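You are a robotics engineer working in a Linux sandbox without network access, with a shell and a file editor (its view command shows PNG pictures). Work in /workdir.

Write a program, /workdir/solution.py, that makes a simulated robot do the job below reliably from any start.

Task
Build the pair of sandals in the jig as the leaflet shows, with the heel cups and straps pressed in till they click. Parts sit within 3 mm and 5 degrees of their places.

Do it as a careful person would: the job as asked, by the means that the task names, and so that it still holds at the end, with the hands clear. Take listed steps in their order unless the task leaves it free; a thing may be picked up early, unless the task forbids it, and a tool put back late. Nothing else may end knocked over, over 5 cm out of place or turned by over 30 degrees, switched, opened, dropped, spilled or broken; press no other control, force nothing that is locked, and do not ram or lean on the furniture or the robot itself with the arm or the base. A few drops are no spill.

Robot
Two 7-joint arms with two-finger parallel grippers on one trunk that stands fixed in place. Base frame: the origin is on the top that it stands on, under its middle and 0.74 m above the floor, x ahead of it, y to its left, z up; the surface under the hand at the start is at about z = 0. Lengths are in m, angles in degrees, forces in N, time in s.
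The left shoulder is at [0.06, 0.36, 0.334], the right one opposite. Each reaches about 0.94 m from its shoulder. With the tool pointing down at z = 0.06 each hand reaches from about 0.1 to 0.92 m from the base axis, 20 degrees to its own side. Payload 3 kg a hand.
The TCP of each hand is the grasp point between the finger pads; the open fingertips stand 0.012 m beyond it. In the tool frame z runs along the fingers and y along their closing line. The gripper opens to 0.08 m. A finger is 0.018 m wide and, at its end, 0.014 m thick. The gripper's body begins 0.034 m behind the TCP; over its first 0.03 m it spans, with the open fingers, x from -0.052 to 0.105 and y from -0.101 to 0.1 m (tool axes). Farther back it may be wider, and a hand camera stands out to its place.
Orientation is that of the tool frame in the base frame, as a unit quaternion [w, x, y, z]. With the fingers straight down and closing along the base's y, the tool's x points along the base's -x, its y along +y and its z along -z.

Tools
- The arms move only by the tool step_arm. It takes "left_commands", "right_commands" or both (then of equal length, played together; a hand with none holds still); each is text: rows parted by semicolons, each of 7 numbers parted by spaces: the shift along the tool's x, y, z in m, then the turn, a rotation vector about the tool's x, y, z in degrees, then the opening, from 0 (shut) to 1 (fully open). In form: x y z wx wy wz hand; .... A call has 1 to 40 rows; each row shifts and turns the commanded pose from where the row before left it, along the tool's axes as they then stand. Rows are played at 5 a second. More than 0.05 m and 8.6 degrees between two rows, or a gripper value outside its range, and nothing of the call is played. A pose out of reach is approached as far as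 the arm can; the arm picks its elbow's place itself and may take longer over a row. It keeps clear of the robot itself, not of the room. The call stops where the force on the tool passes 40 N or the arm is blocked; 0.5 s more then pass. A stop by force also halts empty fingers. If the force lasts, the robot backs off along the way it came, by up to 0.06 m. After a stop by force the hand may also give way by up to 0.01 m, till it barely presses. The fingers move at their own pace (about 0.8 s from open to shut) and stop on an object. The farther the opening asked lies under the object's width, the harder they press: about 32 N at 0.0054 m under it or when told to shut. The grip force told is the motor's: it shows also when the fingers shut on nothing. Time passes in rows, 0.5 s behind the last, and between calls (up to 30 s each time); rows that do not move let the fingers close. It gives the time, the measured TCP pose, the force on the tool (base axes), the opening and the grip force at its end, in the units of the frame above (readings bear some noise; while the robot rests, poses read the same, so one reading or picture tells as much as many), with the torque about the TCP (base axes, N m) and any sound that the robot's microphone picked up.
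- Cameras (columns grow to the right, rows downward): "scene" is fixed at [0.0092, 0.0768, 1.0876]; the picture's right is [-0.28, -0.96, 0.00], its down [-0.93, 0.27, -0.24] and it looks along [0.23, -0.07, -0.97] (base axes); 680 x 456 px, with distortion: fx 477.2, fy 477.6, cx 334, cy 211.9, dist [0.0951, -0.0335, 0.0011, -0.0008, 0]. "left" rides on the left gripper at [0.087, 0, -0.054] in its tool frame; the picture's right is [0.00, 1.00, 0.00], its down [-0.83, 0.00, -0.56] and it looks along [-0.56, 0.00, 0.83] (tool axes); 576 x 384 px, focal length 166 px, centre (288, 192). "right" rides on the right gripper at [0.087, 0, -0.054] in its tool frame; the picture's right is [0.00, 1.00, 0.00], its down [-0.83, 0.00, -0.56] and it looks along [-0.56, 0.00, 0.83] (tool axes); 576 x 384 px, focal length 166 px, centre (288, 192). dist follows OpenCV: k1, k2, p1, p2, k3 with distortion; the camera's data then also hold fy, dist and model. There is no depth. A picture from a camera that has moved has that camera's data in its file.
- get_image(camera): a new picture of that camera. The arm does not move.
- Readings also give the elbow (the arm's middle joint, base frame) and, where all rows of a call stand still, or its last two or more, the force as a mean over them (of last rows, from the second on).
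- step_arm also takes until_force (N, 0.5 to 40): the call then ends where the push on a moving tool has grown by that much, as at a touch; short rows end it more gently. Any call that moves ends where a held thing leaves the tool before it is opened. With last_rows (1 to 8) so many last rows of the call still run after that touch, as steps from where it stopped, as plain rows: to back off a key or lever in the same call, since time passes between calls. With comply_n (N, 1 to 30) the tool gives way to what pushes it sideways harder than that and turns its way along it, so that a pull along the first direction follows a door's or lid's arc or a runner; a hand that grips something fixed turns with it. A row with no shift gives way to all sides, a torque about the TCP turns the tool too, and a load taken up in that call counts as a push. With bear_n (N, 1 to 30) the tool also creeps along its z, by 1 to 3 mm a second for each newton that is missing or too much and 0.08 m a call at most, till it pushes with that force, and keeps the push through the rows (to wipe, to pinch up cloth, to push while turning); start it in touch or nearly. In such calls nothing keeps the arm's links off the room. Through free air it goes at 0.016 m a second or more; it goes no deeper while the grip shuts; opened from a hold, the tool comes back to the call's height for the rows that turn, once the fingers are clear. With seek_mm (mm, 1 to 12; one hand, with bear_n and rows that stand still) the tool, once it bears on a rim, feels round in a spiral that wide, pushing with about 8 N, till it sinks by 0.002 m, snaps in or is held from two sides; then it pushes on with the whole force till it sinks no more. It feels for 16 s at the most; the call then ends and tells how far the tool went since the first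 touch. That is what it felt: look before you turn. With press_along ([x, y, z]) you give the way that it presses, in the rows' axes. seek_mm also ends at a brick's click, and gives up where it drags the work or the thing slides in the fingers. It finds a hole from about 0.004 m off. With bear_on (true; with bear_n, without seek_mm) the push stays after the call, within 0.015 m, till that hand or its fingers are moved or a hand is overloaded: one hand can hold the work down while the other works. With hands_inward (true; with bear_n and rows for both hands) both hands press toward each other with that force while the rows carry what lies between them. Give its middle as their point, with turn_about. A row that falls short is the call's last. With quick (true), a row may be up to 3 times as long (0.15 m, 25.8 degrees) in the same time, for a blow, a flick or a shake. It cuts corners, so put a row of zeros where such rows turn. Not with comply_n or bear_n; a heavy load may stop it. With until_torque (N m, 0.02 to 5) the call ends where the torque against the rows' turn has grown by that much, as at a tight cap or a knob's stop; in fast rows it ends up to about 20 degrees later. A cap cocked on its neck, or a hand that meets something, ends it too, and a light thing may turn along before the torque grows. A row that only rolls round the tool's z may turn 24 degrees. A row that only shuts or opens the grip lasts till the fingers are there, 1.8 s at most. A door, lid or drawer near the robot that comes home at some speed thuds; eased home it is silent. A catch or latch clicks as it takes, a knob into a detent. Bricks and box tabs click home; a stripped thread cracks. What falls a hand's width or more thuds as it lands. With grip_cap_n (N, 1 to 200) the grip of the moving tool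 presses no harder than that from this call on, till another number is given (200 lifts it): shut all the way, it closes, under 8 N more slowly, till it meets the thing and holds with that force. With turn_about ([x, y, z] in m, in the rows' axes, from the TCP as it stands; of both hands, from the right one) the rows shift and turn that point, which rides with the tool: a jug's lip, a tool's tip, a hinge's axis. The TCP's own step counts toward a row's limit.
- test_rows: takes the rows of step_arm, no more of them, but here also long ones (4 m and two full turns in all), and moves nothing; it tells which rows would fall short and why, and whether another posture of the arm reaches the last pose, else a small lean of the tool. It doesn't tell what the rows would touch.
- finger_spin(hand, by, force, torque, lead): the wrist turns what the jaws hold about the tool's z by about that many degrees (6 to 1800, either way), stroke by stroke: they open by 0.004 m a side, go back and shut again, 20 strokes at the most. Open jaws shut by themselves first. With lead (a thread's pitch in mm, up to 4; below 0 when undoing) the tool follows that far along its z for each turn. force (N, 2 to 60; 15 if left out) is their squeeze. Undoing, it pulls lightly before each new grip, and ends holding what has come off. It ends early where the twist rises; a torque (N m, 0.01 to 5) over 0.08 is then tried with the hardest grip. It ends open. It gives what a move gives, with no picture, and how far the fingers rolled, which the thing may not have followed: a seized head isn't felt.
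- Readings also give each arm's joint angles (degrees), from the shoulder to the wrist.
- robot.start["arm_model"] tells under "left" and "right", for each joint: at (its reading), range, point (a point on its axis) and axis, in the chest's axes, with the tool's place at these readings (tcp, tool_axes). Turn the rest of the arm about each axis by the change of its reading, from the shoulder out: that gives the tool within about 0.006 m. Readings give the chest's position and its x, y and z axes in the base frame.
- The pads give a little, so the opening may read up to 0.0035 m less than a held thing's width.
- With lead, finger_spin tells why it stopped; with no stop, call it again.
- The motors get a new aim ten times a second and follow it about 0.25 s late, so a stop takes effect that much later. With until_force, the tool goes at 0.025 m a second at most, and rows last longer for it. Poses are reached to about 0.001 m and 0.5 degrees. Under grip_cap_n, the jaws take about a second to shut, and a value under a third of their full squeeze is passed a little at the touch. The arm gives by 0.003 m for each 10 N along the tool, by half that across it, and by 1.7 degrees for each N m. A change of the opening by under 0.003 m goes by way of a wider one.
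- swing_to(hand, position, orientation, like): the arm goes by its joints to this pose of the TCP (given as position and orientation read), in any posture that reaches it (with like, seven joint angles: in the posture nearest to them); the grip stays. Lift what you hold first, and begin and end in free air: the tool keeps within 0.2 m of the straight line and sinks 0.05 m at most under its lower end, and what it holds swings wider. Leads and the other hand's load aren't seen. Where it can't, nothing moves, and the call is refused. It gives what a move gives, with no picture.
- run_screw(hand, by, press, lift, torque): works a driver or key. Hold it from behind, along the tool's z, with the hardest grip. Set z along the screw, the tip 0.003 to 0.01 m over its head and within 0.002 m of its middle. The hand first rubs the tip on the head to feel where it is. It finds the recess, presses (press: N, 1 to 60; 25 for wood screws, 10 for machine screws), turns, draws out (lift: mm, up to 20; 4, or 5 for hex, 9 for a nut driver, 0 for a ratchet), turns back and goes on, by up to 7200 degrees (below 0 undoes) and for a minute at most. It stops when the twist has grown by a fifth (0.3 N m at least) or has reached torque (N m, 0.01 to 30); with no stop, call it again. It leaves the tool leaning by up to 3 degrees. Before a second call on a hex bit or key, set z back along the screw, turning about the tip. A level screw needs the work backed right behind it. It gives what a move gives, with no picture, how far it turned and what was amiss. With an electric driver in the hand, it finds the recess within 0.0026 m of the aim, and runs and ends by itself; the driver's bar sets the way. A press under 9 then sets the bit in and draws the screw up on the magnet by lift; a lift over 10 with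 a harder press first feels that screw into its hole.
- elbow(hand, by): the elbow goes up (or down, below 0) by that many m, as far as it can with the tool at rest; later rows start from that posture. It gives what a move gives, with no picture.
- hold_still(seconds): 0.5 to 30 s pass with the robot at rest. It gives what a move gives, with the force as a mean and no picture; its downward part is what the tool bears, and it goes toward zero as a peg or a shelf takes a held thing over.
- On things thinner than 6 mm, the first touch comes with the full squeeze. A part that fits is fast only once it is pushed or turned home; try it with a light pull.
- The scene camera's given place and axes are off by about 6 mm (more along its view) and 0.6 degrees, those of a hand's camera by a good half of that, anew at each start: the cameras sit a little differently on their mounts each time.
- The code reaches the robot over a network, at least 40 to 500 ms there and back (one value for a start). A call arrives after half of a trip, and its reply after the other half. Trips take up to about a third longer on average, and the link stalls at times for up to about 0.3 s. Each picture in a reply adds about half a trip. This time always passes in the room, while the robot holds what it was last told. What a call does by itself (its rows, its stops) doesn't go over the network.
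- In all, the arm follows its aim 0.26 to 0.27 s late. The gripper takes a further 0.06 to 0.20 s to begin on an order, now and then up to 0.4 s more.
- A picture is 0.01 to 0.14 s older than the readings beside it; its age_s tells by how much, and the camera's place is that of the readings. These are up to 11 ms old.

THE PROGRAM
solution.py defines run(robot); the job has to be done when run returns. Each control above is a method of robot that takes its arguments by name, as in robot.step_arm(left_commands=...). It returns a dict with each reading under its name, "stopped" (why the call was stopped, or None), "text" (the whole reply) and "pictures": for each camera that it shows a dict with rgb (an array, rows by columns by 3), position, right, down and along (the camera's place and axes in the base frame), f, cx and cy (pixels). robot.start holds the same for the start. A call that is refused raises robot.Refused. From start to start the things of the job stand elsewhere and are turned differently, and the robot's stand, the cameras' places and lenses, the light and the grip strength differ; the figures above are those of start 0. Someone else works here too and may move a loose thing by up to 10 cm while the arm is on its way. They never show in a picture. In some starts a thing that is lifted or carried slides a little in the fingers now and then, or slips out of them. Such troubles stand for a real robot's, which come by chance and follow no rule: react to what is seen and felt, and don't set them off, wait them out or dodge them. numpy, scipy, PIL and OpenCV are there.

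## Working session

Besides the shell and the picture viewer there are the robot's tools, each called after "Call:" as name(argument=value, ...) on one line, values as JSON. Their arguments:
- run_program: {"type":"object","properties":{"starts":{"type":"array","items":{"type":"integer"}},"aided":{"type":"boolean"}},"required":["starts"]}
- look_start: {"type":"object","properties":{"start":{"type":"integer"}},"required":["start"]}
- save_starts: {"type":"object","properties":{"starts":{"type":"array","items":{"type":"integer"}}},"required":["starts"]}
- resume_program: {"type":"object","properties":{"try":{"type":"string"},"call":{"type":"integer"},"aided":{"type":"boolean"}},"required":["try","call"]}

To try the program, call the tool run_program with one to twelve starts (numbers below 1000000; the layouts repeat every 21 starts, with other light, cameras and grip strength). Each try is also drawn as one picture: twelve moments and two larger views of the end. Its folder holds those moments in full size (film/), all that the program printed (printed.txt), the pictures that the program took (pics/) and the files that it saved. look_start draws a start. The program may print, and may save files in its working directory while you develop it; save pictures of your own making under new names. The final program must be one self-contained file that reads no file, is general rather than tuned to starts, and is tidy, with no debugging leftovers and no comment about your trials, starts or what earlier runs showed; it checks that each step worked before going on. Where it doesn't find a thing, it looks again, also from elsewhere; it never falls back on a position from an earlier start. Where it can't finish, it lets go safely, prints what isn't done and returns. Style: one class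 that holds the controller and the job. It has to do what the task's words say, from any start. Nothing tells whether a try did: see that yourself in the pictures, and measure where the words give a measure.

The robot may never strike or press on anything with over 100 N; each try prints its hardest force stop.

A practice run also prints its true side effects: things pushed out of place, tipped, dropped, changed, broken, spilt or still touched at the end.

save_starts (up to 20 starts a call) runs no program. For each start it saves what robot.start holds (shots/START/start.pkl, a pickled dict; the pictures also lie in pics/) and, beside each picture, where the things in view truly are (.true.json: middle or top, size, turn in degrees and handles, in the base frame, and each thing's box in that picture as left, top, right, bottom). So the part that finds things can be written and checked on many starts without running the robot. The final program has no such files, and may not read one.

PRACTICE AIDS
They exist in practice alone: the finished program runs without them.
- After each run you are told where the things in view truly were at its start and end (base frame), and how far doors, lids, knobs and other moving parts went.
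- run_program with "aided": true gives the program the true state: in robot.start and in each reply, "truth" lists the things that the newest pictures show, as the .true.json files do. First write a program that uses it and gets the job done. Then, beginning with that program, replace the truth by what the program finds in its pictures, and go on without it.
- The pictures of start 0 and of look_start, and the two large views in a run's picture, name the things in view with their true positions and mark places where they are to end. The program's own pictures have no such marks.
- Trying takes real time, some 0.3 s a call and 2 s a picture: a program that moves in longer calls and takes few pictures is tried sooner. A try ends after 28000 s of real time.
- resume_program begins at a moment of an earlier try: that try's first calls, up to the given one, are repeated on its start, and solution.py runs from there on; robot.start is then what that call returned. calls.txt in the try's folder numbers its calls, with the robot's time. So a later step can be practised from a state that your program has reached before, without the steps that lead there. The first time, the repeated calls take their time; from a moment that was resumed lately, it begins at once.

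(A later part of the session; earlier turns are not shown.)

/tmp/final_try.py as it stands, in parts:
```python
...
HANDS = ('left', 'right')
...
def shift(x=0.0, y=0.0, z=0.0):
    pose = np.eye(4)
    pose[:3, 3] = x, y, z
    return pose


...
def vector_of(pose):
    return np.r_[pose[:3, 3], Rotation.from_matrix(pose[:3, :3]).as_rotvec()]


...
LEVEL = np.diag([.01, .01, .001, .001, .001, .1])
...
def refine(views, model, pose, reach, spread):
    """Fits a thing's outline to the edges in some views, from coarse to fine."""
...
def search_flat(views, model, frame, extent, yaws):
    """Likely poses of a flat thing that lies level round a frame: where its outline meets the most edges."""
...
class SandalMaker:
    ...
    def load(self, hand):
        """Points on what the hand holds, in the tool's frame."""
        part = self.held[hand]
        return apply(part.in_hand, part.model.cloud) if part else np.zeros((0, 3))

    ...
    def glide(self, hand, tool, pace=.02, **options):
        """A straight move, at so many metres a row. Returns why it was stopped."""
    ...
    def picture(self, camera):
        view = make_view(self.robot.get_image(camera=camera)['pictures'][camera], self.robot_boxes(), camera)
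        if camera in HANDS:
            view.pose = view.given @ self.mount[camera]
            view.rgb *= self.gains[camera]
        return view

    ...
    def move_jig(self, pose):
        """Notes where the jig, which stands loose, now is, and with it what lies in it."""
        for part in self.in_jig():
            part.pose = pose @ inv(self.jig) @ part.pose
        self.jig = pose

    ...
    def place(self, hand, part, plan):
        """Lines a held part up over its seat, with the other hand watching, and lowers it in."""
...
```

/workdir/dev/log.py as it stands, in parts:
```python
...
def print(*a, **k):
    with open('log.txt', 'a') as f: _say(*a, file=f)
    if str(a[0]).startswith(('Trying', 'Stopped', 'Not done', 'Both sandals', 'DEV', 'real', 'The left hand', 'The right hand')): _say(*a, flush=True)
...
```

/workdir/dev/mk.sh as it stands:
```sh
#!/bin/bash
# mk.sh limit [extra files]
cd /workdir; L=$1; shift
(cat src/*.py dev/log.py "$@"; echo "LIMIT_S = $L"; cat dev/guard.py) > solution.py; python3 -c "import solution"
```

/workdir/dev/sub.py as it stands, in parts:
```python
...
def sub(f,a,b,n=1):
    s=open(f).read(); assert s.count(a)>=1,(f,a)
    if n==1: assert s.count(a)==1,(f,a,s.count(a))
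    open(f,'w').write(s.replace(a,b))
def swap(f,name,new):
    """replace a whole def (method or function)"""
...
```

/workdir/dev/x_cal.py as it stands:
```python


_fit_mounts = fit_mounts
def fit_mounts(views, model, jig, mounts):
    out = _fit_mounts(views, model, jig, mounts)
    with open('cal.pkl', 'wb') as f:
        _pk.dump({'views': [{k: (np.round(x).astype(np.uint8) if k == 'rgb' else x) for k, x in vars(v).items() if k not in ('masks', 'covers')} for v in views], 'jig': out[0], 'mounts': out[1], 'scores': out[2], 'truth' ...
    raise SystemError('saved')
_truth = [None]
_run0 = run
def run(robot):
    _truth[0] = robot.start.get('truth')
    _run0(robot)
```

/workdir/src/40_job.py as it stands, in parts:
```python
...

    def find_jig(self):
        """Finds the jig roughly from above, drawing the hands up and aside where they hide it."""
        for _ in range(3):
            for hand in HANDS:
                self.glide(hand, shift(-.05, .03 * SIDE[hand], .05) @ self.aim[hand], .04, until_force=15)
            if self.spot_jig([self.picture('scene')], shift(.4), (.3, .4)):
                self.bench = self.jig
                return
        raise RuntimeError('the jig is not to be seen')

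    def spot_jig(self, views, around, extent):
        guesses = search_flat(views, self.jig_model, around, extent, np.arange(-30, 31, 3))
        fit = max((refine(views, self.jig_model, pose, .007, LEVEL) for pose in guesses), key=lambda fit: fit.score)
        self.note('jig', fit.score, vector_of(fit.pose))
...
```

```bash
cd /workdir; grep -n -A8 "^BENCH" src/10_things.py; python3 - <<'E'
import pickle,os,numpy as np
P=np.array([[*(s:=pickle.load(open('shots/%s/start.pkl'%n,'rb')))['left_position'],*s['right_position']] for n in os.listdir('shots')])
print(P.min(0),P.max(0))
E
cat dev/sub.py; cat dev/log.py; cat dev/guard.py
```

```text
40:BENCH = np.concatenate([
41-    [((-2, -2, -1), (2, 2, 0)), ((-.155, -.43, -.01), (.155, .43, .009)), ((-.12, -.105, 0), (.12, .105, .021))],
42-    both_sides([((-.151, .19, 0), (-.074, .42, .029)), ((-.018, .148, 0), (-.01, .408, .017)),
43-                ((.09, .148, 0), (.098, .408, .017)), ((-.123, .147, 0), (-.107, .163, .017))])])
44-BEYOND = [((.36, -2, -1), (2, 2, 2)), ((-2, -2, -1), (2, -.63, 2)), ((-2, .585, -1), (2, 2, .05)),
45-          ((-2, .76, -1), (2, 2, .3))]
46-PINS = both_sides([((x - .003, .0497 + y, .02), (x + .003, .0557 + y, .05)) for x, y in MM * np.array(
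47-    [(85.3, -27.8), (85.3, 21.7), (30.5, -41.6), (30.5, 42.9), (-89, -23.1), (-89, 22.4)])])
48-JIG_BALLS = np.array([(*pin.mean(0)[:2], z, .003) for pin in PINS for z in (.03, .039, .047)]
[ 0.3245 -0.0079  0.2491  0.3717 -0.5021  0.2406] [0.6783 0.5207 0.3563 0.6945 0.0415 0.3555]
import re
T='/workdir/src/10_things.py';V='/workdir/src/20_vision.py';M='/workdir/src/30_motion.py';J='/workdir/src/40_job.py';H='/workdir/src/00_head.py';L='/workdir/dev/log.py'
def sub(f,a,b,n=1):
    s=open(f).read(); assert s.count(a)>=1,(f,a)
    if n==1: assert s.count(a)==1,(f,a,s.count(a))
    open(f,'w').write(s.replace(a,b))
def swap(f,name,new):
    """replace a whole def (method or function)"""
    s=open(f).read(); m=re.search(r'^( *)def %s\('%name,s,re.M); assert m,name
    ind=m.group(1); e=re.search(r'\n\n+(?=%s\S|\Z)'%(' {0,%d}'%len(ind)),s[m.start():])
    # skip blank lines inside the body
    pos=m.start(); 
    for e in re.finditer(r'\n\n+(?= {0,%d}\S)|\n*\Z'%len(ind),s[pos:]): break
    open(f,'w').write(s[:pos]+new.strip('\n')+s[pos+e.start():])


import pickle as _pk, time as _tm, traceback as _tb
np.set_printoptions(precision=4, suppress=True, linewidth=200)
_say = print
def print(*a, **k):
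    with open('log.txt', 'a') as f: _say(*a, file=f)
    if str(a[0]).startswith(('Trying', 'Stopped', 'Not done', 'Both sandals', 'DEV', 'real', 'The left hand', 'The right hand')): _say(*a, flush=True)
_n = [0]; _t0 = _tm.time()
def _draw(v, model, pose, text):
    c = apply(pose, model.middle[None])[0]; half = int(np.clip((.12 if model.kind in SOLES else .06) * v.focal / max(in_camera(v, c)[2], .03), 30, 190))
    u0 = np.clip(np.round(project(v, c)).astype(int) - half, 0, v.size - 2 * half); S = 150 / half
    im = cv2.resize((255 * (np.clip(v.rgb[u0[1]:u0[1] + 2 * half, u0[0]:u0[0] + 2 * half, ::-1], 0, 255) / 255.) ** .7).astype(np.uint8), (300, 300), interpolation=cv2.INTER_CUBIC)
    for q in np.clip((outline(v, model, pose)[2] - u0 + .5) * S - .5, -99, 999): cv2.circle(im, tuple(int(x) for x in np.round(q * 16)), 8, (0, 255, 0), -1, cv2.LINE_AA, 4)
    cv2.putText(im, text, (3, 14), 0, .45, (0, 255, 255), 1)
    return im
def _note(s, *a, part=None, fit=None):
    tag = ''
    if fit is not None:
        _n[0] += 1; tag = 'f%03d' % _n[0]
        vs = s.views if len(s.views) <= 3 else nearest(s.views, fit.pose[:3, 3])
        if vs: cv2.imwrite(tag + '.jpg', np.hstack([_draw(v, part.model, fit.pose, '%s %s %s %.2f' % (tag, v.hand[0], part.kind, fit.score)) for v in vs]))
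        if fit.score < .62 or KEEP:
            with open(tag + '.pkl', 'wb') as f: _pk.dump({'views': [{k: (np.round(x).astype(np.uint8) if k == 'rgb' else x) for k, x in vars(v).items() if k not in ('masks', 'covers', 'fixed')} for v in vs], 'kind': part.kind, 'side': part.side, 'from': part.pose, 'to': fit.pose, 'jig': s.jig, 'parts': [(p.kind, p.side, p.pose, p.known) for p in s.parts]}, f)
        a += (np.round(vector_of(inv(s.jig) @ fit.pose) * [1e3, 1e3, 1e3, 57.3, 57.3, 57.3], 1),)
    print('%5.0f c%d %s' % (s.state['time_s'], _calls[0], tag), *['%.4g' % x if isinstance(x, float) else ' '.join(x.split())[:30] if isinstance(x, str) else x for x in a], flush=True)
SandalMaker.note = _note
_calls = [0]
class _Counted:
    def __init__(s, r): s._r = r; s.start = r.start; s.Refused = r.Refused
    def __getattr__(s, k):
        def call(**a):
            _calls[0] += 1
            try: out = getattr(s._r, k)(**a)
            except s._r.Refused as e: print('      refused c%d' % _calls[0], k, str(e)[:110], np.round(a.get('like', []))); raise
            if out.get('stopped') or out.get('heard'): print('      c%d %s stopped=%s heard=%s' % (_calls[0], k, str(out.get("stopped"))[:95], out.get('heard')))
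            return out
        return call
KEEP = False
TROUBLES = 12
_troubles = [0]
_back_off, _complete, _prepare = SandalMaker.back_off, SandalMaker.complete, SandalMaker.prepare
def _counted_back_off(s):
    _troubles[0] += 1
    print('      ' + ' <- '.join('%s:%d' % (f.name, f.lineno) for f in _tb.extract_tb(__import__('sys').exc_info()[2])[::-1][:5]))
    if _troubles[0] >= TROUBLES: raise SystemError('too many troubles')
    _back_off(s)
def _saved_complete(s, part):
    if not s.is_home(part):
        keep = {k: v for k, v in vars(s).items() if k not in ('robot', 'views', 'state', 'parts', 'jig_model')}
        keep['readings'] = {k: v for k, v in s.state.items() if k.startswith(('left_', 'right_', 'time'))}
        keep['parts'] = [{k: v for k, v in vars(p).items() if k not in ('model', 'grasps')} for p in s.parts]
        with open('state_%d.pkl' % _calls[0], 'wb') as f: _pk.dump(keep, f)
        print('==== %s %s from call %d' % (part.side, part.kind, _calls[0]))
    _complete(s, part)
def _resumed(s):
    if s.state['time_s'] < 5: return _prepare(s)
    import glob
    def miss(f):
        r = _pk.load(open(f, 'rb')).get('readings')
        return 1e9 if r is None else sum(np.abs(np.array(r[h + '_joint angles']) - s.joints(h)).max() for h in HANDS) + .1 * abs(r['time_s'] - s.state['time_s'])
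    RESUME = min(glob.glob('/workdir/runs/*/state_*.pkl'), key=miss); print('resuming', RESUME, miss(RESUME))
    keep = _pk.load(open(RESUME, 'rb'))
    for p, k in zip(s.parts, keep.pop('parts')):
        k.pop('failures', 0); vars(p).update(k); p.presses = 0
    keep.pop('readings'); keep.pop('rests', 0); vars(s).update(keep); s.choose_rests(); [setattr(p, 'pressed', True) for p in s.parts if p.known and apart(p.model, p.pose, s.seat(p)) < .003]; _calls[0] = int(RESUME[:-4].split('_')[-1])
SandalMaker.back_off, SandalMaker.complete, SandalMaker.prepare = _counted_back_off, _saved_complete, _resumed
def run(robot):
    SandalMaker(_Counted(robot)).run()


import os as _os, sys as _sys, threading as _th, time as _time, signal as _sig
_inner = run
def run(robot):
    def ring(*a): raise SystemError('WATCHDOG')
    def bark(): print('WATCHDOG hard', flush=True); _os._exit(3)
    try: _sig.signal(_sig.SIGALRM, ring); _sig.alarm(LIMIT_S)
    except ValueError as e: print('no alarm', e)
    t = _th.Timer(LIMIT_S + 40, bark); t.daemon = True; t.start(); t0 = _time.time()
    try: _inner(robot)
    except SystemError as e: print("DEV STOP", e)
    finally: t.cancel(); print('real %.0f s, cpu %.0f s' % (_time.time() - t0, _time.process_time()))
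```

```bash
cd /workdir; export OMP_NUM_THREADS=1 OPENBLAS_NUM_THREADS=1; python3 - <<'E'
exec(open('dev/sub.py').read())
swap(J,'find_jig','''
    def find_jig(self):
        """Finds the jig roughly, drawing the hands up and back till their cameras or the fixed one show it."""
        for least in (.65, .6, .55, .5):
            for hand in HANDS:
                back = np.clip(self.aim[hand][0, 3] - .4, .02, .1)
                self.glide(hand, shift(-back, 0, .04) @ self.aim[hand], .04, until_force=15)
            for cameras in (HANDS, ['scene']):
                if self.spot_jig([self.picture(camera) for camera in cameras], shift(.4), (.3, .4), least):
                    self.bench = self.jig
                    return
        raise RuntimeError('the jig is not to be seen')
''')
swap(J,'spot_jig','''
    def spot_jig(self, views, around, extent, least=.5):
        """Searches views for the jig round some place. Returns whether it was found."""
        guesses = search_flat(views, self.jig_model, around, extent, np.arange(-30, 31, 3))
        fit = max((refine(views, self.jig_model, pose, .007, LEVEL) for pose in guesses), key=lambda fit: fit.score)
        self.note('jig', fit.score, vector_of(fit.pose))
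        if fit.score > least:
            self.move_jig(fit.pose)
        return fit.score > least
''')
E
dev/mk.sh 900 dev/x_cal.py; rm -f log.txt; grep -n -B6 -A12 "finds no place" runs/040_*50*/log.txt | cut -c1-220 | head -80; ls runs | tail -8
```

```text
316-  819 c582  pick plan left 195 930.6 onward inf width 0.02 tool z [-0.7079 -0.0424 -0.705 ]
317-  819 c582  pick plan right 880 326.8 onward 89.54 width 0.06815 tool z [-0.1945  0.1786 -0.9645]
318-  836 c589 f128 fit left toe strap 0.7334 moved 1.461 [-122.9  437.4   17.8   -0.7   -0.5  -87.4]
319-  837 c590  align [-0.2775 -0.016   0.1854] 0.3067
320-  841 c592  gripped right 0.0665 0.06815 [-0.     -0.0007 -0.0003 -0.0008  0.0002  0.003 ] [0.3, 0.0, 0.1]
321-  845 c595 f129 fit left toe strap 0.7675 moved 0.6815 [-122.5  437.2   82.6   -1.1   -0.6  -87.1]
322:Trying again: the left hand finds no place to look from.
323-      look:1266 <- place:1735 <- complete:1865
324:Trying again: the left hand finds no place to look from.
325-      look:1266 <- place:1735 <- complete:1865
326:Trying again: the left hand finds no place to look from.
327-      look:1266 <- place:1735 <- complete:1865
328-      c604 step_arm stopped=stopped in row 18 (right hand): the force on the tool changed by as much as was asked; the comm heard=None
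329-  910 c610 f130 fit left toe strap 0.8101 moved 1.147 [  41.9 -256.    28.1   -0.2    0.2  -29.1]
330-  910 c610  pick plan right 827 68.01 onward 22.94 width 0.065 tool z [-0.006  -0.0025 -1.    ]
331-  915 c613 f131 fit left toe strap 0.8126 moved 1.596 [  41.2 -255.6   27.2   -0.2   -0.1  -28.4]
332-  916 c614  align [ 0.355   0.4821 -0.0208] 0.2283
333-  920 c616  gripped right 0.0637 0.065 [-0.0001 -0.0007  0.0004  0.0008 -0.0038  0.001 ] [0.0, -0.6, 0.2]
334-  924 c619 f132 fit left toe strap 0.7875 moved 1.85 [  42.  -256.8   91.7   -0.3   -1.1  -28.5]
335-  937 c628 f133 fit left toe strap 0.7562 moved 1.025 [  51.7   50.7   77.4    0.5    1.2 -179.4]
336-  937 c628 f134 fit left footbed 0.6907 moved 1.357 [-0.4 53.2 36.9  0.2  0.2  0.3]
337-  939 c629  align [ 0.6096  0.2035 -0.0135] 0.2127
338-  939 c631 f135 fit left toe strap 0.7537 moved 0.8415 [  50.5   51.1   63.1   -0.5    0.7 -179.3]
039_start50
039_start60
040_start107
040_start117
040_start119
040_start121
040_start50
040_start60
```

Call:
run_program(starts=[117,109,139,130,143,7,111,121,132,107], aided=true)

```text
start 117: the program ran to its end; ended at 109 s after 57 calls; force stops 0; side effects: none; picture: runs/041_start117/film.png
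truly, at the start (base frame, m): left sandal outsole middle [0.412, 0.465, 0.02], turned 0.0 degrees; left sandal midsole middle [0.412, 0.27, 0.022], turned 0.0 degrees; left sandal footbed middle [0.412, 0.368, 0.02], turned 0.0 degrees; heel cushion middle [0.252, 0.245, 0.021], turned -90.0 degrees; right sandal outsole middle [0.412, -0.286, 0.02], turned 0.0 degrees; right sandal midsole middle [0.412, -0.091, 0.022], turned 0.0 degrees; right sandal footbed middle [0.412, -0.188, 0.02], turned 0.0 degrees; instep strap middle [0.18, 0.335, 0.01], turned -130.0 degrees; toe strap middle [0.159, 0.487, 0.023], turned -14.0 degrees; heel cup middle [0.363, -0.385, 0.025], turned -63.0 degrees; instep strap middle [0.191, -0.263, 0.02], turned 0.0 degrees; toe strap middle [0.154, -0.065, 0.023], turned 36.0 degrees; sandal leaflet middle [0.637, 0.09, 0.133], turned -90.0 degrees; sandal jig middle [0.367, 0.09, 0.03], turned -90.0 degrees; sandal board middle [0.367, 0.09, 0.015], turned -90.0 degrees
truly, at the end (base frame, m): left sandal outsole middle [0.412, 0.465, 0.02], turned 0.0 degrees; left sandal midsole middle [0.412, 0.27, 0.022], turned 0.0 degrees; left sandal footbed middle [0.412, 0.368, 0.02], turned 0.0 degrees; heel cushion middle [0.252, 0.245, 0.021], turned -90.0 degrees; right sandal outsole middle [0.412, -0.286, 0.02], turned 0.0 degrees; right sandal midsole middle [0.412, -0.091, 0.022], turned 0.0 degrees; right sandal footbed middle [0.412, -0.188, 0.02], turned 0.0 degrees; heel cushion middle [0.252, -0.065, 0.021], turned -90.0 degrees; heel cup middle [0.161, 0.147, 0.02], turned 66.0 degrees; instep strap middle [0.18, 0.335, 0.01], turned -130.0 degrees; toe strap middle [0.159, 0.487, 0.023], turned -14.0 degrees; heel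 cup middle [0.363, -0.385, 0.025], turned -63.0 degrees; instep strap middle [0.191, -0.263, 0.02], turned 0.0 degrees; toe strap middle [0.154, -0.065, 0.023], turned 36.0 degrees; sandal jig middle [0.367, 0.09, 0.03], turned -90.0 degrees; sandal board middle [0.367, 0.09, 0.015], turned -90.0 degrees
DEV STOP saved
real 126 s, cpu 8 s

start 109: the program ran to its end; ended at 75 s after 52 calls; force stops 0; side effects: none; picture: runs/041_start109/film.png
truly, at the start (base frame, m): left sandal outsole middle [0.412, 0.465, 0.02], turned 0.0 degrees; left sandal midsole middle [0.412, 0.27, 0.022], turned 0.0 degrees; left sandal footbed middle [0.412, 0.368, 0.02], turned 0.0 degrees; heel cushion middle [0.252, 0.245, 0.021], turned -90.0 degrees; right sandal outsole middle [0.412, -0.285, 0.02], turned 0.0 degrees; right sandal midsole middle [0.412, -0.09, 0.022], turned 0.0 degrees; right sandal footbed middle [0.412, -0.188, 0.02], turned 0.0 degrees; heel cushion middle [0.252, -0.065, 0.021], turned -90.0 degrees; heel cup middle [0.157, 0.452, 0.025], turned 48.0 degrees; instep strap middle [0.389, 0.545, 0.03], turned -133.0 degrees; toe strap middle [0.185, 0.204, 0.015], turned -11.0 degrees; heel cup middle [0.377, -0.368, 0.025], turned -151.0 degrees; instep strap middle [0.183, -0.209, 0.03], turned 83.0 degrees; white sock tub middle [0.267, 0.783, 0.023], turned -90.0 degrees
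truly, at the end (base frame, m): left sandal outsole middle [0.412, 0.465, 0.02], turned 0.0 degrees; left sandal midsole middle [0.412, 0.27, 0.022], turned 0.0 degrees; left sandal footbed middle [0.412, 0.368, 0.02], turned 0.0 degrees; heel cushion middle [0.252, 0.245, 0.021], turned -90.0 degrees; right sandal outsole middle [0.412, -0.285, 0.02], turned 0.0 degrees; right sandal midsole middle [0.412, -0.09, 0.022], turned 0.0 degrees; right sandal footbed middle [0.412, -0.188, 0.02], turned 0.0 degrees; heel cushion middle [0.252, -0.065, 0.021], turned -90.0 degrees; heel cup middle [0.157, 0.452, 0.025], turned 48.0 degrees; instep strap middle [0.389, 0.545, 0.03], turned -133.0 degrees; toe strap middle [0.185, 0.204, 0.015], turned -11.0 degrees; heel cup middle [0.377, -0.368, 0.025], turned -151.0 degrees; instep strap middle [0.183, -0.209, 0.03], turned 83.0 degrees; sandal jig middle [0.367, 0.09, 0.03], turned -90.0 degrees; sandal board middle [0.367, 0.09, 0.015], turned -90.0 degrees; sandal leaflet middle [0.64, 0.121, 0.133], turned -89.0 degrees
DEV STOP saved
real 103 s, cpu 6 s

start 139: the program ran to its end; ended at 73 s after 52 calls; force stops 0; side effects: none; picture: runs/041_start139/film.png
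truly, at the start (base frame, m): left sandal outsole middle [0.412, 0.465, 0.02], turned 0.0 degrees; left sandal midsole middle [0.412, 0.27, 0.022], turned 0.0 degrees; left sandal footbed middle [0.412, 0.368, 0.02], turned 0.0 degrees; heel cushion middle [0.252, 0.245, 0.021], turned -90.0 degrees; right sandal outsole middle [0.412, -0.286, 0.02], turned 0.0 degrees; right sandal midsole middle [0.412, -0.091, 0.022], turned 0.0 degrees; right sandal footbed middle [0.412, -0.188, 0.02], turned 0.0 degrees; heel cushion middle [0.252, -0.065, 0.021], turned -90.0 degrees; heel cup middle [0.251, 0.32, 0.036], turned 0.0 degrees; instep strap middle [0.195, 0.134, 0.015], turned 0.0 degrees; toe strap middle [0.189, 0.299, 0.023], turned 28.0 degrees; heel cup middle [0.233, -0.367, 0.025], turned -129.0 degrees; instep strap middle [0.157, -0.113, 0.01], turned 124.0 degrees; toe strap middle [0.191, -0.005, 0.023], turned 30.0 degrees; sandal leaflet middle [0.639, 0.101, 0.133], turned -91.0 degrees; sandal jig middle [0.367, 0.09, 0.03], turned -90.0 degrees
truly, at the end (base frame, m): left sandal outsole middle [0.412, 0.465, 0.02], turned 0.0 degrees; left sandal midsole middle [0.412, 0.27, 0.022], turned 0.0 degrees; left sandal footbed middle [0.412, 0.368, 0.02], turned 0.0 degrees; heel cushion middle [0.252, 0.245, 0.021], turned -90.0 degrees; right sandal outsole middle [0.412, -0.286, 0.02], turned 0.0 degrees; right sandal midsole middle [0.412, -0.091, 0.022], turned 0.0 degrees; right sandal footbed middle [0.412, -0.188, 0.02], turned 0.0 degrees; heel cushion middle [0.252, -0.065, 0.021], turned -90.0 degrees; heel cup middle [0.251, 0.32, 0.036], turned 0.0 degrees; instep strap middle [0.195, 0.134, 0.015], turned 0.0 degrees; toe strap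 middle [0.189, 0.299, 0.023], turned 28.0 degrees; heel cup middle [0.233, -0.367, 0.025], turned -129.0 degrees; instep strap middle [0.157, -0.113, 0.01], turned 124.0 degrees; toe strap middle [0.191, -0.005, 0.023], turned 30.0 degrees; sandal jig middle [0.367, 0.09, 0.03], turned -90.0 degrees; sandal board middle [0.367, 0.09, 0.015], turned -90.0 degrees
DEV STOP saved
real 99 s, cpu 6 s

start 130: the program ran to its end; ended at 68 s after 49 calls; force stops 0; side effects: none; picture: runs/041_start130/film.png
truly, at the start (base frame, m): left sandal outsole middle [0.412, 0.465, 0.02], turned 0.0 degrees; left sandal midsole middle [0.412, 0.27, 0.022], turned 0.0 degrees; left sandal footbed middle [0.412, 0.368, 0.02], turned 0.0 degrees; heel cushion middle [0.252, 0.245, 0.021], turned -90.0 degrees; right sandal outsole middle [0.412, -0.285, 0.02], turned 0.0 degrees; right sandal midsole middle [0.412, -0.09, 0.022], turned 0.0 degrees; right sandal footbed middle [0.412, -0.188, 0.02], turned 0.0 degrees; heel cushion middle [0.252, -0.065, 0.021], turned -90.0 degrees; heel cup middle [0.157, 0.452, 0.025], turned 48.0 degrees; instep strap middle [0.389, 0.545, 0.03], turned -133.0 degrees; toe strap middle [0.185, 0.204, 0.015], turned -11.0 degrees; heel cup middle [0.377, -0.368, 0.025], turned -151.0 degrees; instep strap middle [0.183, -0.209, 0.03], turned 83.0 degrees
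truly, at the end (base frame, m): left sandal outsole middle [0.412, 0.465, 0.02], turned 0.0 degrees; left sandal midsole middle [0.412, 0.27, 0.022], turned 0.0 degrees; left sandal footbed middle [0.412, 0.368, 0.02], turned 0.0 degrees; heel cushion middle [0.252, 0.245, 0.021], turned -90.0 degrees; right sandal outsole middle [0.412, -0.285, 0.02], turned 0.0 degrees; right sandal midsole middle [0.412, -0.09, 0.022], turned 0.0 degrees; right sandal footbed middle [0.412, -0.188, 0.02], turned 0.0 degrees; heel cushion middle [0.252, -0.065, 0.021], turned -90.0 degrees; heel cup middle [0.157, 0.452, 0.025], turned 48.0 degrees; instep strap middle [0.389, 0.545, 0.03], turned -133.0 degrees; toe strap middle [0.185, 0.204, 0.015], turned -11.0 degrees; heel cup middle [0.377, -0.368, 0.025], turned -151.0 degrees; instep strap middle [0.183, -0.209, 0.03], turned 83.0 degrees; toe strap middle [0.172, -0.286, 0.023], turned -32.0 degrees; sandal jig middle [0.367, 0.09, 0.03], turned -90.0 degrees; sandal board middle [0.367, 0.09, 0.015], turned -90.0 degrees
DEV STOP saved
real 99 s, cpu 6 s

start 143: the program ran to its end; ended at 86 s after 55 calls; force stops 0; side effects: none; picture: runs/041_start143/film.png
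truly, at the start (base frame, m): left sandal outsole middle [0.412, 0.265, 0.02], turned 0.0 degrees; left sandal midsole middle [0.412, 0.07, 0.022], turned 0.0 degrees; left sandal footbed middle [0.412, 0.168, 0.02], turned 0.0 degrees; heel cushion middle [0.252, 0.045, 0.021], turned -90.0 degrees; right sandal outsole middle [0.412, -0.486, 0.02], turned 0.0 degrees; right sandal midsole middle [0.412, -0.291, 0.022], turned 0.0 degrees; right sandal footbed middle [0.412, -0.388, 0.02], turned 0.0 degrees; heel cushion middle [0.252, -0.265, 0.021], turned -90.0 degrees; heel cup middle [0.205, -0.167, 0.028], turned -178.0 degrees; toe strap middle [0.155, 0.187, 0.023], turned 124.0 degrees; heel cup middle [0.414, -0.581, 0.025], turned 161.0 degrees; instep strap middle [0.276, -0.589, 0.01], turned 114.0 degrees; toe strap middle [0.169, -0.466, 0.01], turned 72.0 degrees; sandal leaflet middle [0.643, -0.097, 0.133], turned -89.0 degrees; sandal jig middle [0.367, -0.11, 0.03], turned -90.0 degrees; sandal board middle [0.367, -0.11, 0.015], turned -90.0 degrees
truly, at the end (base frame, m): left sandal outsole middle [0.412, 0.265, 0.02], turned 0.0 degrees; left sandal midsole middle [0.412, 0.07, 0.022], turned 0.0 degrees; left sandal footbed middle [0.412, 0.168, 0.02], turned 0.0 degrees; heel cushion middle [0.252, 0.045, 0.021], turned -90.0 degrees; right sandal outsole middle [0.412, -0.486, 0.02], turned 0.0 degrees; right sandal midsole middle [0.412, -0.291, 0.022], turned 0.0 degrees; right sandal footbed middle [0.412, -0.388, 0.02], turned 0.0 degrees; heel cushion middle [0.252, -0.265, 0.021], turned -90.0 degrees; heel cup middle [0.205, -0.167, 0.028], turned -178.0 degrees; instep strap middle [0.14, 0.024, 0.01], turned -41.0 degrees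; toe strap middle [0.155, 0.187, 0.023], turned 124.0 degrees; heel cup middle [0.414, -0.581, 0.025], turned 161.0 degrees; instep strap middle [0.276, -0.589, 0.01], turned 114.0 degrees; toe strap middle [0.169, -0.466, 0.01], turned 72.0 degrees; sandal jig middle [0.367, -0.11, 0.03], turned -90.0 degrees; sandal board middle [0.367, -0.11, 0.015], turned -90.0 degrees
DEV STOP saved
real 113 s, cpu 7 s

start 7: the program ran to its end; ended at 90 s after 51 calls; force stops 0; side effects: none; picture: runs/041_start7/film.png
truly, at the start (base frame, m): left sandal outsole middle [0.412, 0.315, 0.02], turned 0.0 degrees; left sandal midsole middle [0.412, 0.12, 0.022], turned 0.0 degrees; left sandal footbed middle [0.412, 0.218, 0.02], turned 0.0 degrees; heel cushion middle [0.252, 0.095, 0.021], turned -90.0 degrees; right sandal outsole middle [0.412, -0.435, 0.02], turned 0.0 degrees; right sandal midsole middle [0.412, -0.24, 0.022], turned 0.0 degrees; right sandal footbed middle [0.412, -0.338, 0.02], turned 0.0 degrees; heel cushion middle [0.252, -0.215, 0.021], turned -90.0 degrees; heel cup middle [0.162, 0.07, 0.025], turned 133.0 degrees; instep strap middle [0.172, 0.202, 0.01], turned -32.0 degrees; toe strap middle [0.221, 0.402, 0.015], turned -129.0 degrees; heel cup middle [0.465, -0.517, 0.025], turned 12.0 degrees; instep strap middle [0.147, -0.139, 0.01], turned -51.0 degrees; sandal leaflet middle [0.643, -0.078, 0.133], turned -90.0 degrees; sandal jig middle [0.367, -0.06, 0.03], turned -90.0 degrees
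truly, at the end (base frame, m): left sandal outsole middle [0.412, 0.315, 0.02], turned 0.0 degrees; left sandal midsole middle [0.412, 0.12, 0.022], turned 0.0 degrees; left sandal footbed middle [0.412, 0.218, 0.02], turned 0.0 degrees; heel cushion middle [0.252, 0.095, 0.021], turned -90.0 degrees; right sandal outsole middle [0.412, -0.435, 0.02], turned 0.0 degrees; right sandal midsole middle [0.412, -0.24, 0.022], turned 0.0 degrees; right sandal footbed middle [0.412, -0.338, 0.02], turned 0.0 degrees; heel cushion middle [0.252, -0.215, 0.021], turned -90.0 degrees; heel cup middle [0.162, 0.07, 0.025], turned 133.0 degrees; instep strap middle [0.172, 0.202, 0.01], turned -32.0 degrees; toe strap middle [0.221, 0.402, 0.015], turned -129.0 degrees; heel cup middle [0.465, -0.517, 0.025], turned 12.0 degrees; instep strap middle [0.147, -0.139, 0.01], turned -51.0 degrees; sandal leaflet middle [0.643, -0.078, 0.133], turned -90.0 degrees; sandal jig middle [0.367, -0.06, 0.03], turned -90.0 degrees; sandal board middle [0.367, -0.06, 0.015], turned -90.0 degrees
DEV STOP saved
real 117 s, cpu 7 s

start 111: the program ran to its end; ended at 82 s after 51 calls; force stops 0; side effects: none; picture: runs/041_start111/film.png
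truly, at the start (base frame, m): left sandal outsole middle [0.412, 0.365, 0.02], turned 0.0 degrees; left sandal midsole middle [0.412, 0.17, 0.022], turned 0.0 degrees; left sandal footbed middle [0.412, 0.268, 0.02], turned 0.0 degrees; heel cushion middle [0.252, 0.145, 0.021], turned -90.0 degrees; right sandal outsole middle [0.412, -0.385, 0.02], turned 0.0 degrees; right sandal midsole middle [0.412, -0.19, 0.022], turned 0.0 degrees; right sandal footbed middle [0.412, -0.288, 0.02], turned 0.0 degrees; heel cushion middle [0.252, -0.165, 0.021], turned -90.0 degrees; heel cup middle [0.186, 0.309, 0.025], turned -50.0 degrees; instep strap middle [0.202, 0.019, 0.03], turned 178.0 degrees; toe strap middle [0.185, 0.146, 0.024], turned -131.0 degrees; heel cup middle [0.182, -0.176, 0.025], turned -149.0 degrees; instep strap middle [0.325, -0.489, 0.01], turned 105.0 degrees; toe strap middle [0.166, -0.437, 0.023], turned 57.0 degrees; sandal leaflet middle [0.637, -0.01, 0.133], turned -90.0 degrees
truly, at the end (base frame, m): left sandal outsole middle [0.412, 0.365, 0.02], turned 0.0 degrees; left sandal midsole middle [0.412, 0.17, 0.022], turned 0.0 degrees; left sandal footbed middle [0.412, 0.268, 0.02], turned 0.0 degrees; heel cushion middle [0.252, 0.145, 0.021], turned -90.0 degrees; right sandal outsole middle [0.412, -0.385, 0.02], turned 0.0 degrees; right sandal midsole middle [0.412, -0.19, 0.022], turned 0.0 degrees; right sandal footbed middle [0.412, -0.288, 0.02], turned 0.0 degrees; heel cushion middle [0.252, -0.165, 0.021], turned -90.0 degrees; heel cup middle [0.186, 0.309, 0.025], turned -50.0 degrees; instep strap middle [0.202, 0.019, 0.03], turned 178.0 degrees; toe strap middle [0.185, 0.146, 0.024], turned -131.0 degrees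; heel cup middle [0.182, -0.176, 0.025], turned -149.0 degrees; instep strap middle [0.325, -0.489, 0.01], turned 105.0 degrees; toe strap middle [0.166, -0.437, 0.023], turned 57.0 degrees; sandal jig middle [0.367, -0.01, 0.03], turned -90.0 degrees; sandal board middle [0.367, -0.01, 0.015], turned -90.0 degrees
DEV STOP saved
real 108 s, cpu 7 s

start 121: the program ran to its end; ended at 84 s after 54 calls; force stops 0; side effects: none; picture: runs/041_start121/film.png
truly, at the start (base frame, m): left sandal outsole middle [0.412, 0.415, 0.02], turned 0.0 degrees; left sandal midsole middle [0.412, 0.22, 0.022], turned 0.0 degrees; left sandal footbed middle [0.412, 0.318, 0.02], turned 0.0 degrees; heel cushion middle [0.252, 0.195, 0.021], turned -90.0 degrees; right sandal outsole middle [0.412, -0.335, 0.02], turned 0.0 degrees; right sandal midsole middle [0.412, -0.14, 0.022], turned 0.0 degrees; right sandal footbed middle [0.412, -0.238, 0.02], turned 0.0 degrees; heel cushion middle [0.252, -0.115, 0.021], turned -90.0 degrees; heel cup middle [0.176, 0.157, 0.025], turned 166.0 degrees; instep strap middle [0.165, 0.058, 0.01], turned 87.0 degrees; toe strap middle [0.183, 0.383, 0.023], turned 34.0 degrees; heel cup middle [0.443, -0.416, 0.025], turned 113.0 degrees; instep strap middle [0.224, -0.395, 0.011], turned -122.0 degrees; toe strap middle [0.149, -0.164, 0.023], turned -54.0 degrees; sandal leaflet middle [0.641, -0.013, 0.133], turned -88.0 degrees
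truly, at the end (base frame, m): left sandal outsole middle [0.412, 0.415, 0.02], turned 0.0 degrees; left sandal midsole middle [0.412, 0.22, 0.022], turned 0.0 degrees; left sandal footbed middle [0.412, 0.318, 0.02], turned 0.0 degrees; heel cushion middle [0.252, 0.195, 0.021], turned -90.0 degrees; right sandal outsole middle [0.412, -0.335, 0.02], turned 0.0 degrees; right sandal midsole middle [0.412, -0.14, 0.022], turned 0.0 degrees; right sandal footbed middle [0.412, -0.238, 0.02], turned 0.0 degrees; heel cushion middle [0.252, -0.115, 0.021], turned -90.0 degrees; heel cup middle [0.176, 0.157, 0.025], turned 166.0 degrees; instep strap middle [0.165, 0.058, 0.01], turned 87.0 degrees; toe strap middle [0.183, 0.383, 0.023], turned 34.0 degrees; heel cup middle [0.443, -0.416, 0.025], turned 113.0 degrees; instep strap middle [0.224, -0.395, 0.011], turned -122.0 degrees; toe strap middle [0.149, -0.164, 0.023], turned -54.0 degrees; sandal leaflet middle [0.641, -0.013, 0.133], turned -88.0 degrees; sandal jig middle [0.367, 0.04, 0.03], turned -90.0 degrees
DEV STOP saved
real 114 s, cpu 7 s

start 132: the program ran to its end; ended at 72 s after 51 calls; force stops 0; side effects: none; picture: runs/041_start132/film.png
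truly, at the start (base frame, m): left sandal outsole middle [0.412, 0.365, 0.02], turned 0.0 degrees; left sandal midsole middle [0.412, 0.17, 0.022], turned 0.0 degrees; left sandal footbed middle [0.412, 0.268, 0.02], turned 0.0 degrees; heel cushion middle [0.252, 0.145, 0.021], turned -90.0 degrees; right sandal outsole middle [0.412, -0.385, 0.02], turned 0.0 degrees; right sandal midsole middle [0.412, -0.19, 0.022], turned 0.0 degrees; right sandal footbed middle [0.412, -0.288, 0.02], turned 0.0 degrees; heel cushion middle [0.252, -0.165, 0.021], turned -90.0 degrees; heel cup middle [0.186, 0.309, 0.025], turned -50.0 degrees; instep strap middle [0.202, 0.019, 0.03], turned 178.0 degrees; toe strap middle [0.185, 0.146, 0.024], turned -131.0 degrees; heel cup middle [0.182, -0.176, 0.025], turned -149.0 degrees; instep strap middle [0.325, -0.489, 0.01], turned 105.0 degrees; toe strap middle [0.166, -0.437, 0.023], turned 57.0 degrees; sandal leaflet middle [0.637, -0.01, 0.133], turned -90.0 degrees; sandal jig middle [0.367, -0.01, 0.03], turned -90.0 degrees
truly, at the end (base frame, m): left sandal outsole middle [0.412, 0.365, 0.02], turned 0.0 degrees; left sandal midsole middle [0.412, 0.17, 0.022], turned 0.0 degrees; left sandal footbed middle [0.412, 0.268, 0.02], turned 0.0 degrees; heel cushion middle [0.252, 0.145, 0.021], turned -90.0 degrees; right sandal outsole middle [0.412, -0.385, 0.02], turned 0.0 degrees; right sandal midsole middle [0.412, -0.19, 0.022], turned 0.0 degrees; right sandal footbed middle [0.412, -0.288, 0.02], turned 0.0 degrees; heel cushion middle [0.252, -0.165, 0.021], turned -90.0 degrees; heel cup middle [0.186, 0.309, 0.025], turned -50.0 degrees; instep strap middle [0.202, 0.019, 0.03], turned 178.0 degrees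; toe strap middle [0.185, 0.146, 0.024], turned -131.0 degrees; heel cup middle [0.182, -0.176, 0.025], turned -149.0 degrees; instep strap middle [0.325, -0.489, 0.01], turned 105.0 degrees; toe strap middle [0.166, -0.437, 0.023], turned 57.0 degrees; sandal jig middle [0.367, -0.01, 0.03], turned -90.0 degrees; sandal board middle [0.367, -0.01, 0.015], turned -90.0 degrees
DEV STOP saved
real 100 s, cpu 6 s

start 107: the program ran to its end; ended at 93 s after 58 calls; force stops 0; side effects: none; picture: runs/041_start107/film.png
truly, at the start (base frame, m): left sandal outsole middle [0.412, 0.365, 0.02], turned 0.0 degrees; left sandal midsole middle [0.412, 0.17, 0.022], turned 0.0 degrees; left sandal footbed middle [0.412, 0.268, 0.02], turned 0.0 degrees; heel cushion middle [0.252, 0.145, 0.021], turned -90.0 degrees; right sandal outsole middle [0.412, -0.386, 0.02], turned 0.0 degrees; right sandal midsole middle [0.412, -0.191, 0.022], turned 0.0 degrees; right sandal footbed middle [0.412, -0.288, 0.02], turned 0.0 degrees; heel cushion middle [0.252, -0.165, 0.021], turned -90.0 degrees; heel cup middle [0.212, 0.458, 0.025], turned -114.0 degrees; instep strap middle [0.328, 0.498, 0.01], turned 51.0 degrees; toe strap middle [0.178, 0.378, 0.01], turned -10.0 degrees; heel cup middle [0.163, -0.126, 0.025], turned 102.0 degrees; instep strap middle [0.179, -0.223, 0.01], turned -68.0 degrees; toe strap middle [0.189, -0.413, 0.013], turned 180.0 degrees; sandal leaflet middle [0.643, -0.016, 0.133], turned -91.0 degrees; sandal jig middle [0.367, -0.01, 0.03], turned -90.0 degrees
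truly, at the end (base frame, m): left sandal outsole middle [0.412, 0.365, 0.02], turned 0.0 degrees; left sandal midsole middle [0.412, 0.17, 0.022], turned 0.0 degrees; left sandal footbed middle [0.412, 0.268, 0.02], turned 0.0 degrees; heel cushion middle [0.252, 0.145, 0.021], turned -90.0 degrees; right sandal outsole middle [0.412, -0.386, 0.02], turned 0.0 degrees; right sandal midsole middle [0.412, -0.191, 0.022], turned 0.0 degrees; right sandal footbed middle [0.412, -0.288, 0.02], turned 0.0 degrees; heel cushion middle [0.252, -0.165, 0.021], turned -90.0 degrees; heel cup middle [0.212, 0.458, 0.025], turned -114.0 degrees; instep strap middle [0.328, 0.498, 0.01], turned 51.0 degrees; toe strap middle [0.178, 0.378, 0.01], turned -10.0 degrees; heel cup middle [0.163, -0.126, 0.025], turned 102.0 degrees; instep strap middle [0.179, -0.223, 0.01], turned -68.0 degrees; toe strap middle [0.189, -0.413, 0.013], turned 180.0 degrees; sandal jig middle [0.367, -0.01, 0.03], turned -90.0 degrees; sandal leaflet middle [0.643, -0.016, 0.133], turned -91.0 degrees
DEV STOP saved
real 115 s, cpu 7 s
```

```bash
cd /workdir; for d in runs/041_*; do echo $d; grep -E " jig |Trying" $d/log.txt | cut -c1-120; grep calibrated $d/log.txt | cut -c1-100; done
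```

```text
runs/041_start107
   11 c4  jig 0.5843 [ 0.3676 -0.0162  0.0016 -0.0008 -0.0001 -0.0063]
   11 c5  jig 0.595 [ 0.3648 -0.0264  0.0009 -0.     -0.0001 -0.0113]
   20 c9  jig 0.6559 [ 0.3662 -0.0162  0.0011 -0.0006 -0.0002 -0.0061]
   28 c13  jig 0.2849 [ 0.3751 -0.0126  0.0021 -0.0008 -0.0004 -0.0043]
runs/041_start109
    8 c4  jig 0.8843 [ 0.3641  0.0951 -0.0024  0.0009  0.0001  0.0035]
   16 c8  jig 0.9177 [ 0.3686  0.0945 -0.0016  0.0012 -0.0004  0.0058]
runs/041_start111
   11 c4  jig 0.7415 [ 0.3659 -0.0093 -0.0005 -0.0001  0.     -0.0048]
   20 c8  jig 0.893 [ 0.3697 -0.009   0.0032  0.0013 -0.0003 -0.0034]
runs/041_start117
   11 c4  jig 0.6464 [ 0.3712  0.0912  0.0015 -0.0001 -0.0003  0.0115]
   11 c5  jig 0.4066 [ 0.3391  0.3716 -0.      0.      0.      0.0469]
   20 c9  jig 0.6521 [ 0.3713  0.0916  0.0019 -0.0001 -0.0002  0.0122]
   29 c13  jig 0.9047 [ 0.3672  0.0937  0.0033  0.0012 -0.0004 -0.0041]
runs/041_start121
   11 c4  jig 0.6324 [ 0.3604  0.0424  0.0035  0.0006  0.0002 -0.0044]
   11 c5  jig 0.8881 [ 0.3634  0.0234  0.0007  0.0001 -0.0001 -0.0111]
   18 c9  jig 0.9297 [ 0.3658  0.0404  0.0008 -0.0007  0.0001  0.0071]
runs/041_start130
    9 c4  jig 0.8625 [ 0.3705  0.0954 -0.0028  0.0009  0.0001  0.0001]
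   15 c8  jig 0.923 [ 0.3704  0.0863 -0.0041  0.0016 -0.0002 -0.001 ]
runs/041_start132
   11 c4  jig 0.8836 [ 0.3674 -0.0132  0.0025 -0.0002 -0.0002  0.0011]
   18 c8  jig 0.9343 [ 0.3657 -0.0106  0.0033 -0.0002 -0.0002  0.0024]
runs/041_start139
    9 c4  jig 0.693 [ 0.3661  0.0914 -0.0039 -0.0001 -0.     -0.0039]
   16 c8  jig 0.9215 [ 0.3675  0.093  -0.0024 -0.0008  0.      0.0026]
runs/041_start143
    9 c4  jig 0.6472 [ 0.3697 -0.1109 -0.0014 -0.0006 -0.0002 -0.0011]
    9 c5  jig 0.5537 [ 0.3775 -0.0869  0.0003  0.0002 -0.0001 -0.0128]
   18 c9  jig 0.7169 [ 0.3639 -0.111  -0.0016 -0.0006 -0.0002 -0.0033]
   27 c14  jig 0.9302 [ 0.3663 -0.1086  0.     -0.0002 -0.0004 -0.0035]
runs/041_start7
   11 c4  jig 0.673 [ 0.3684 -0.0605  0.0033  0.0003 -0.     -0.0021]
   23 c9  jig 0.9124 [ 0.3661 -0.0634  0.001  -0.0004  0.0004  0.0018]
```

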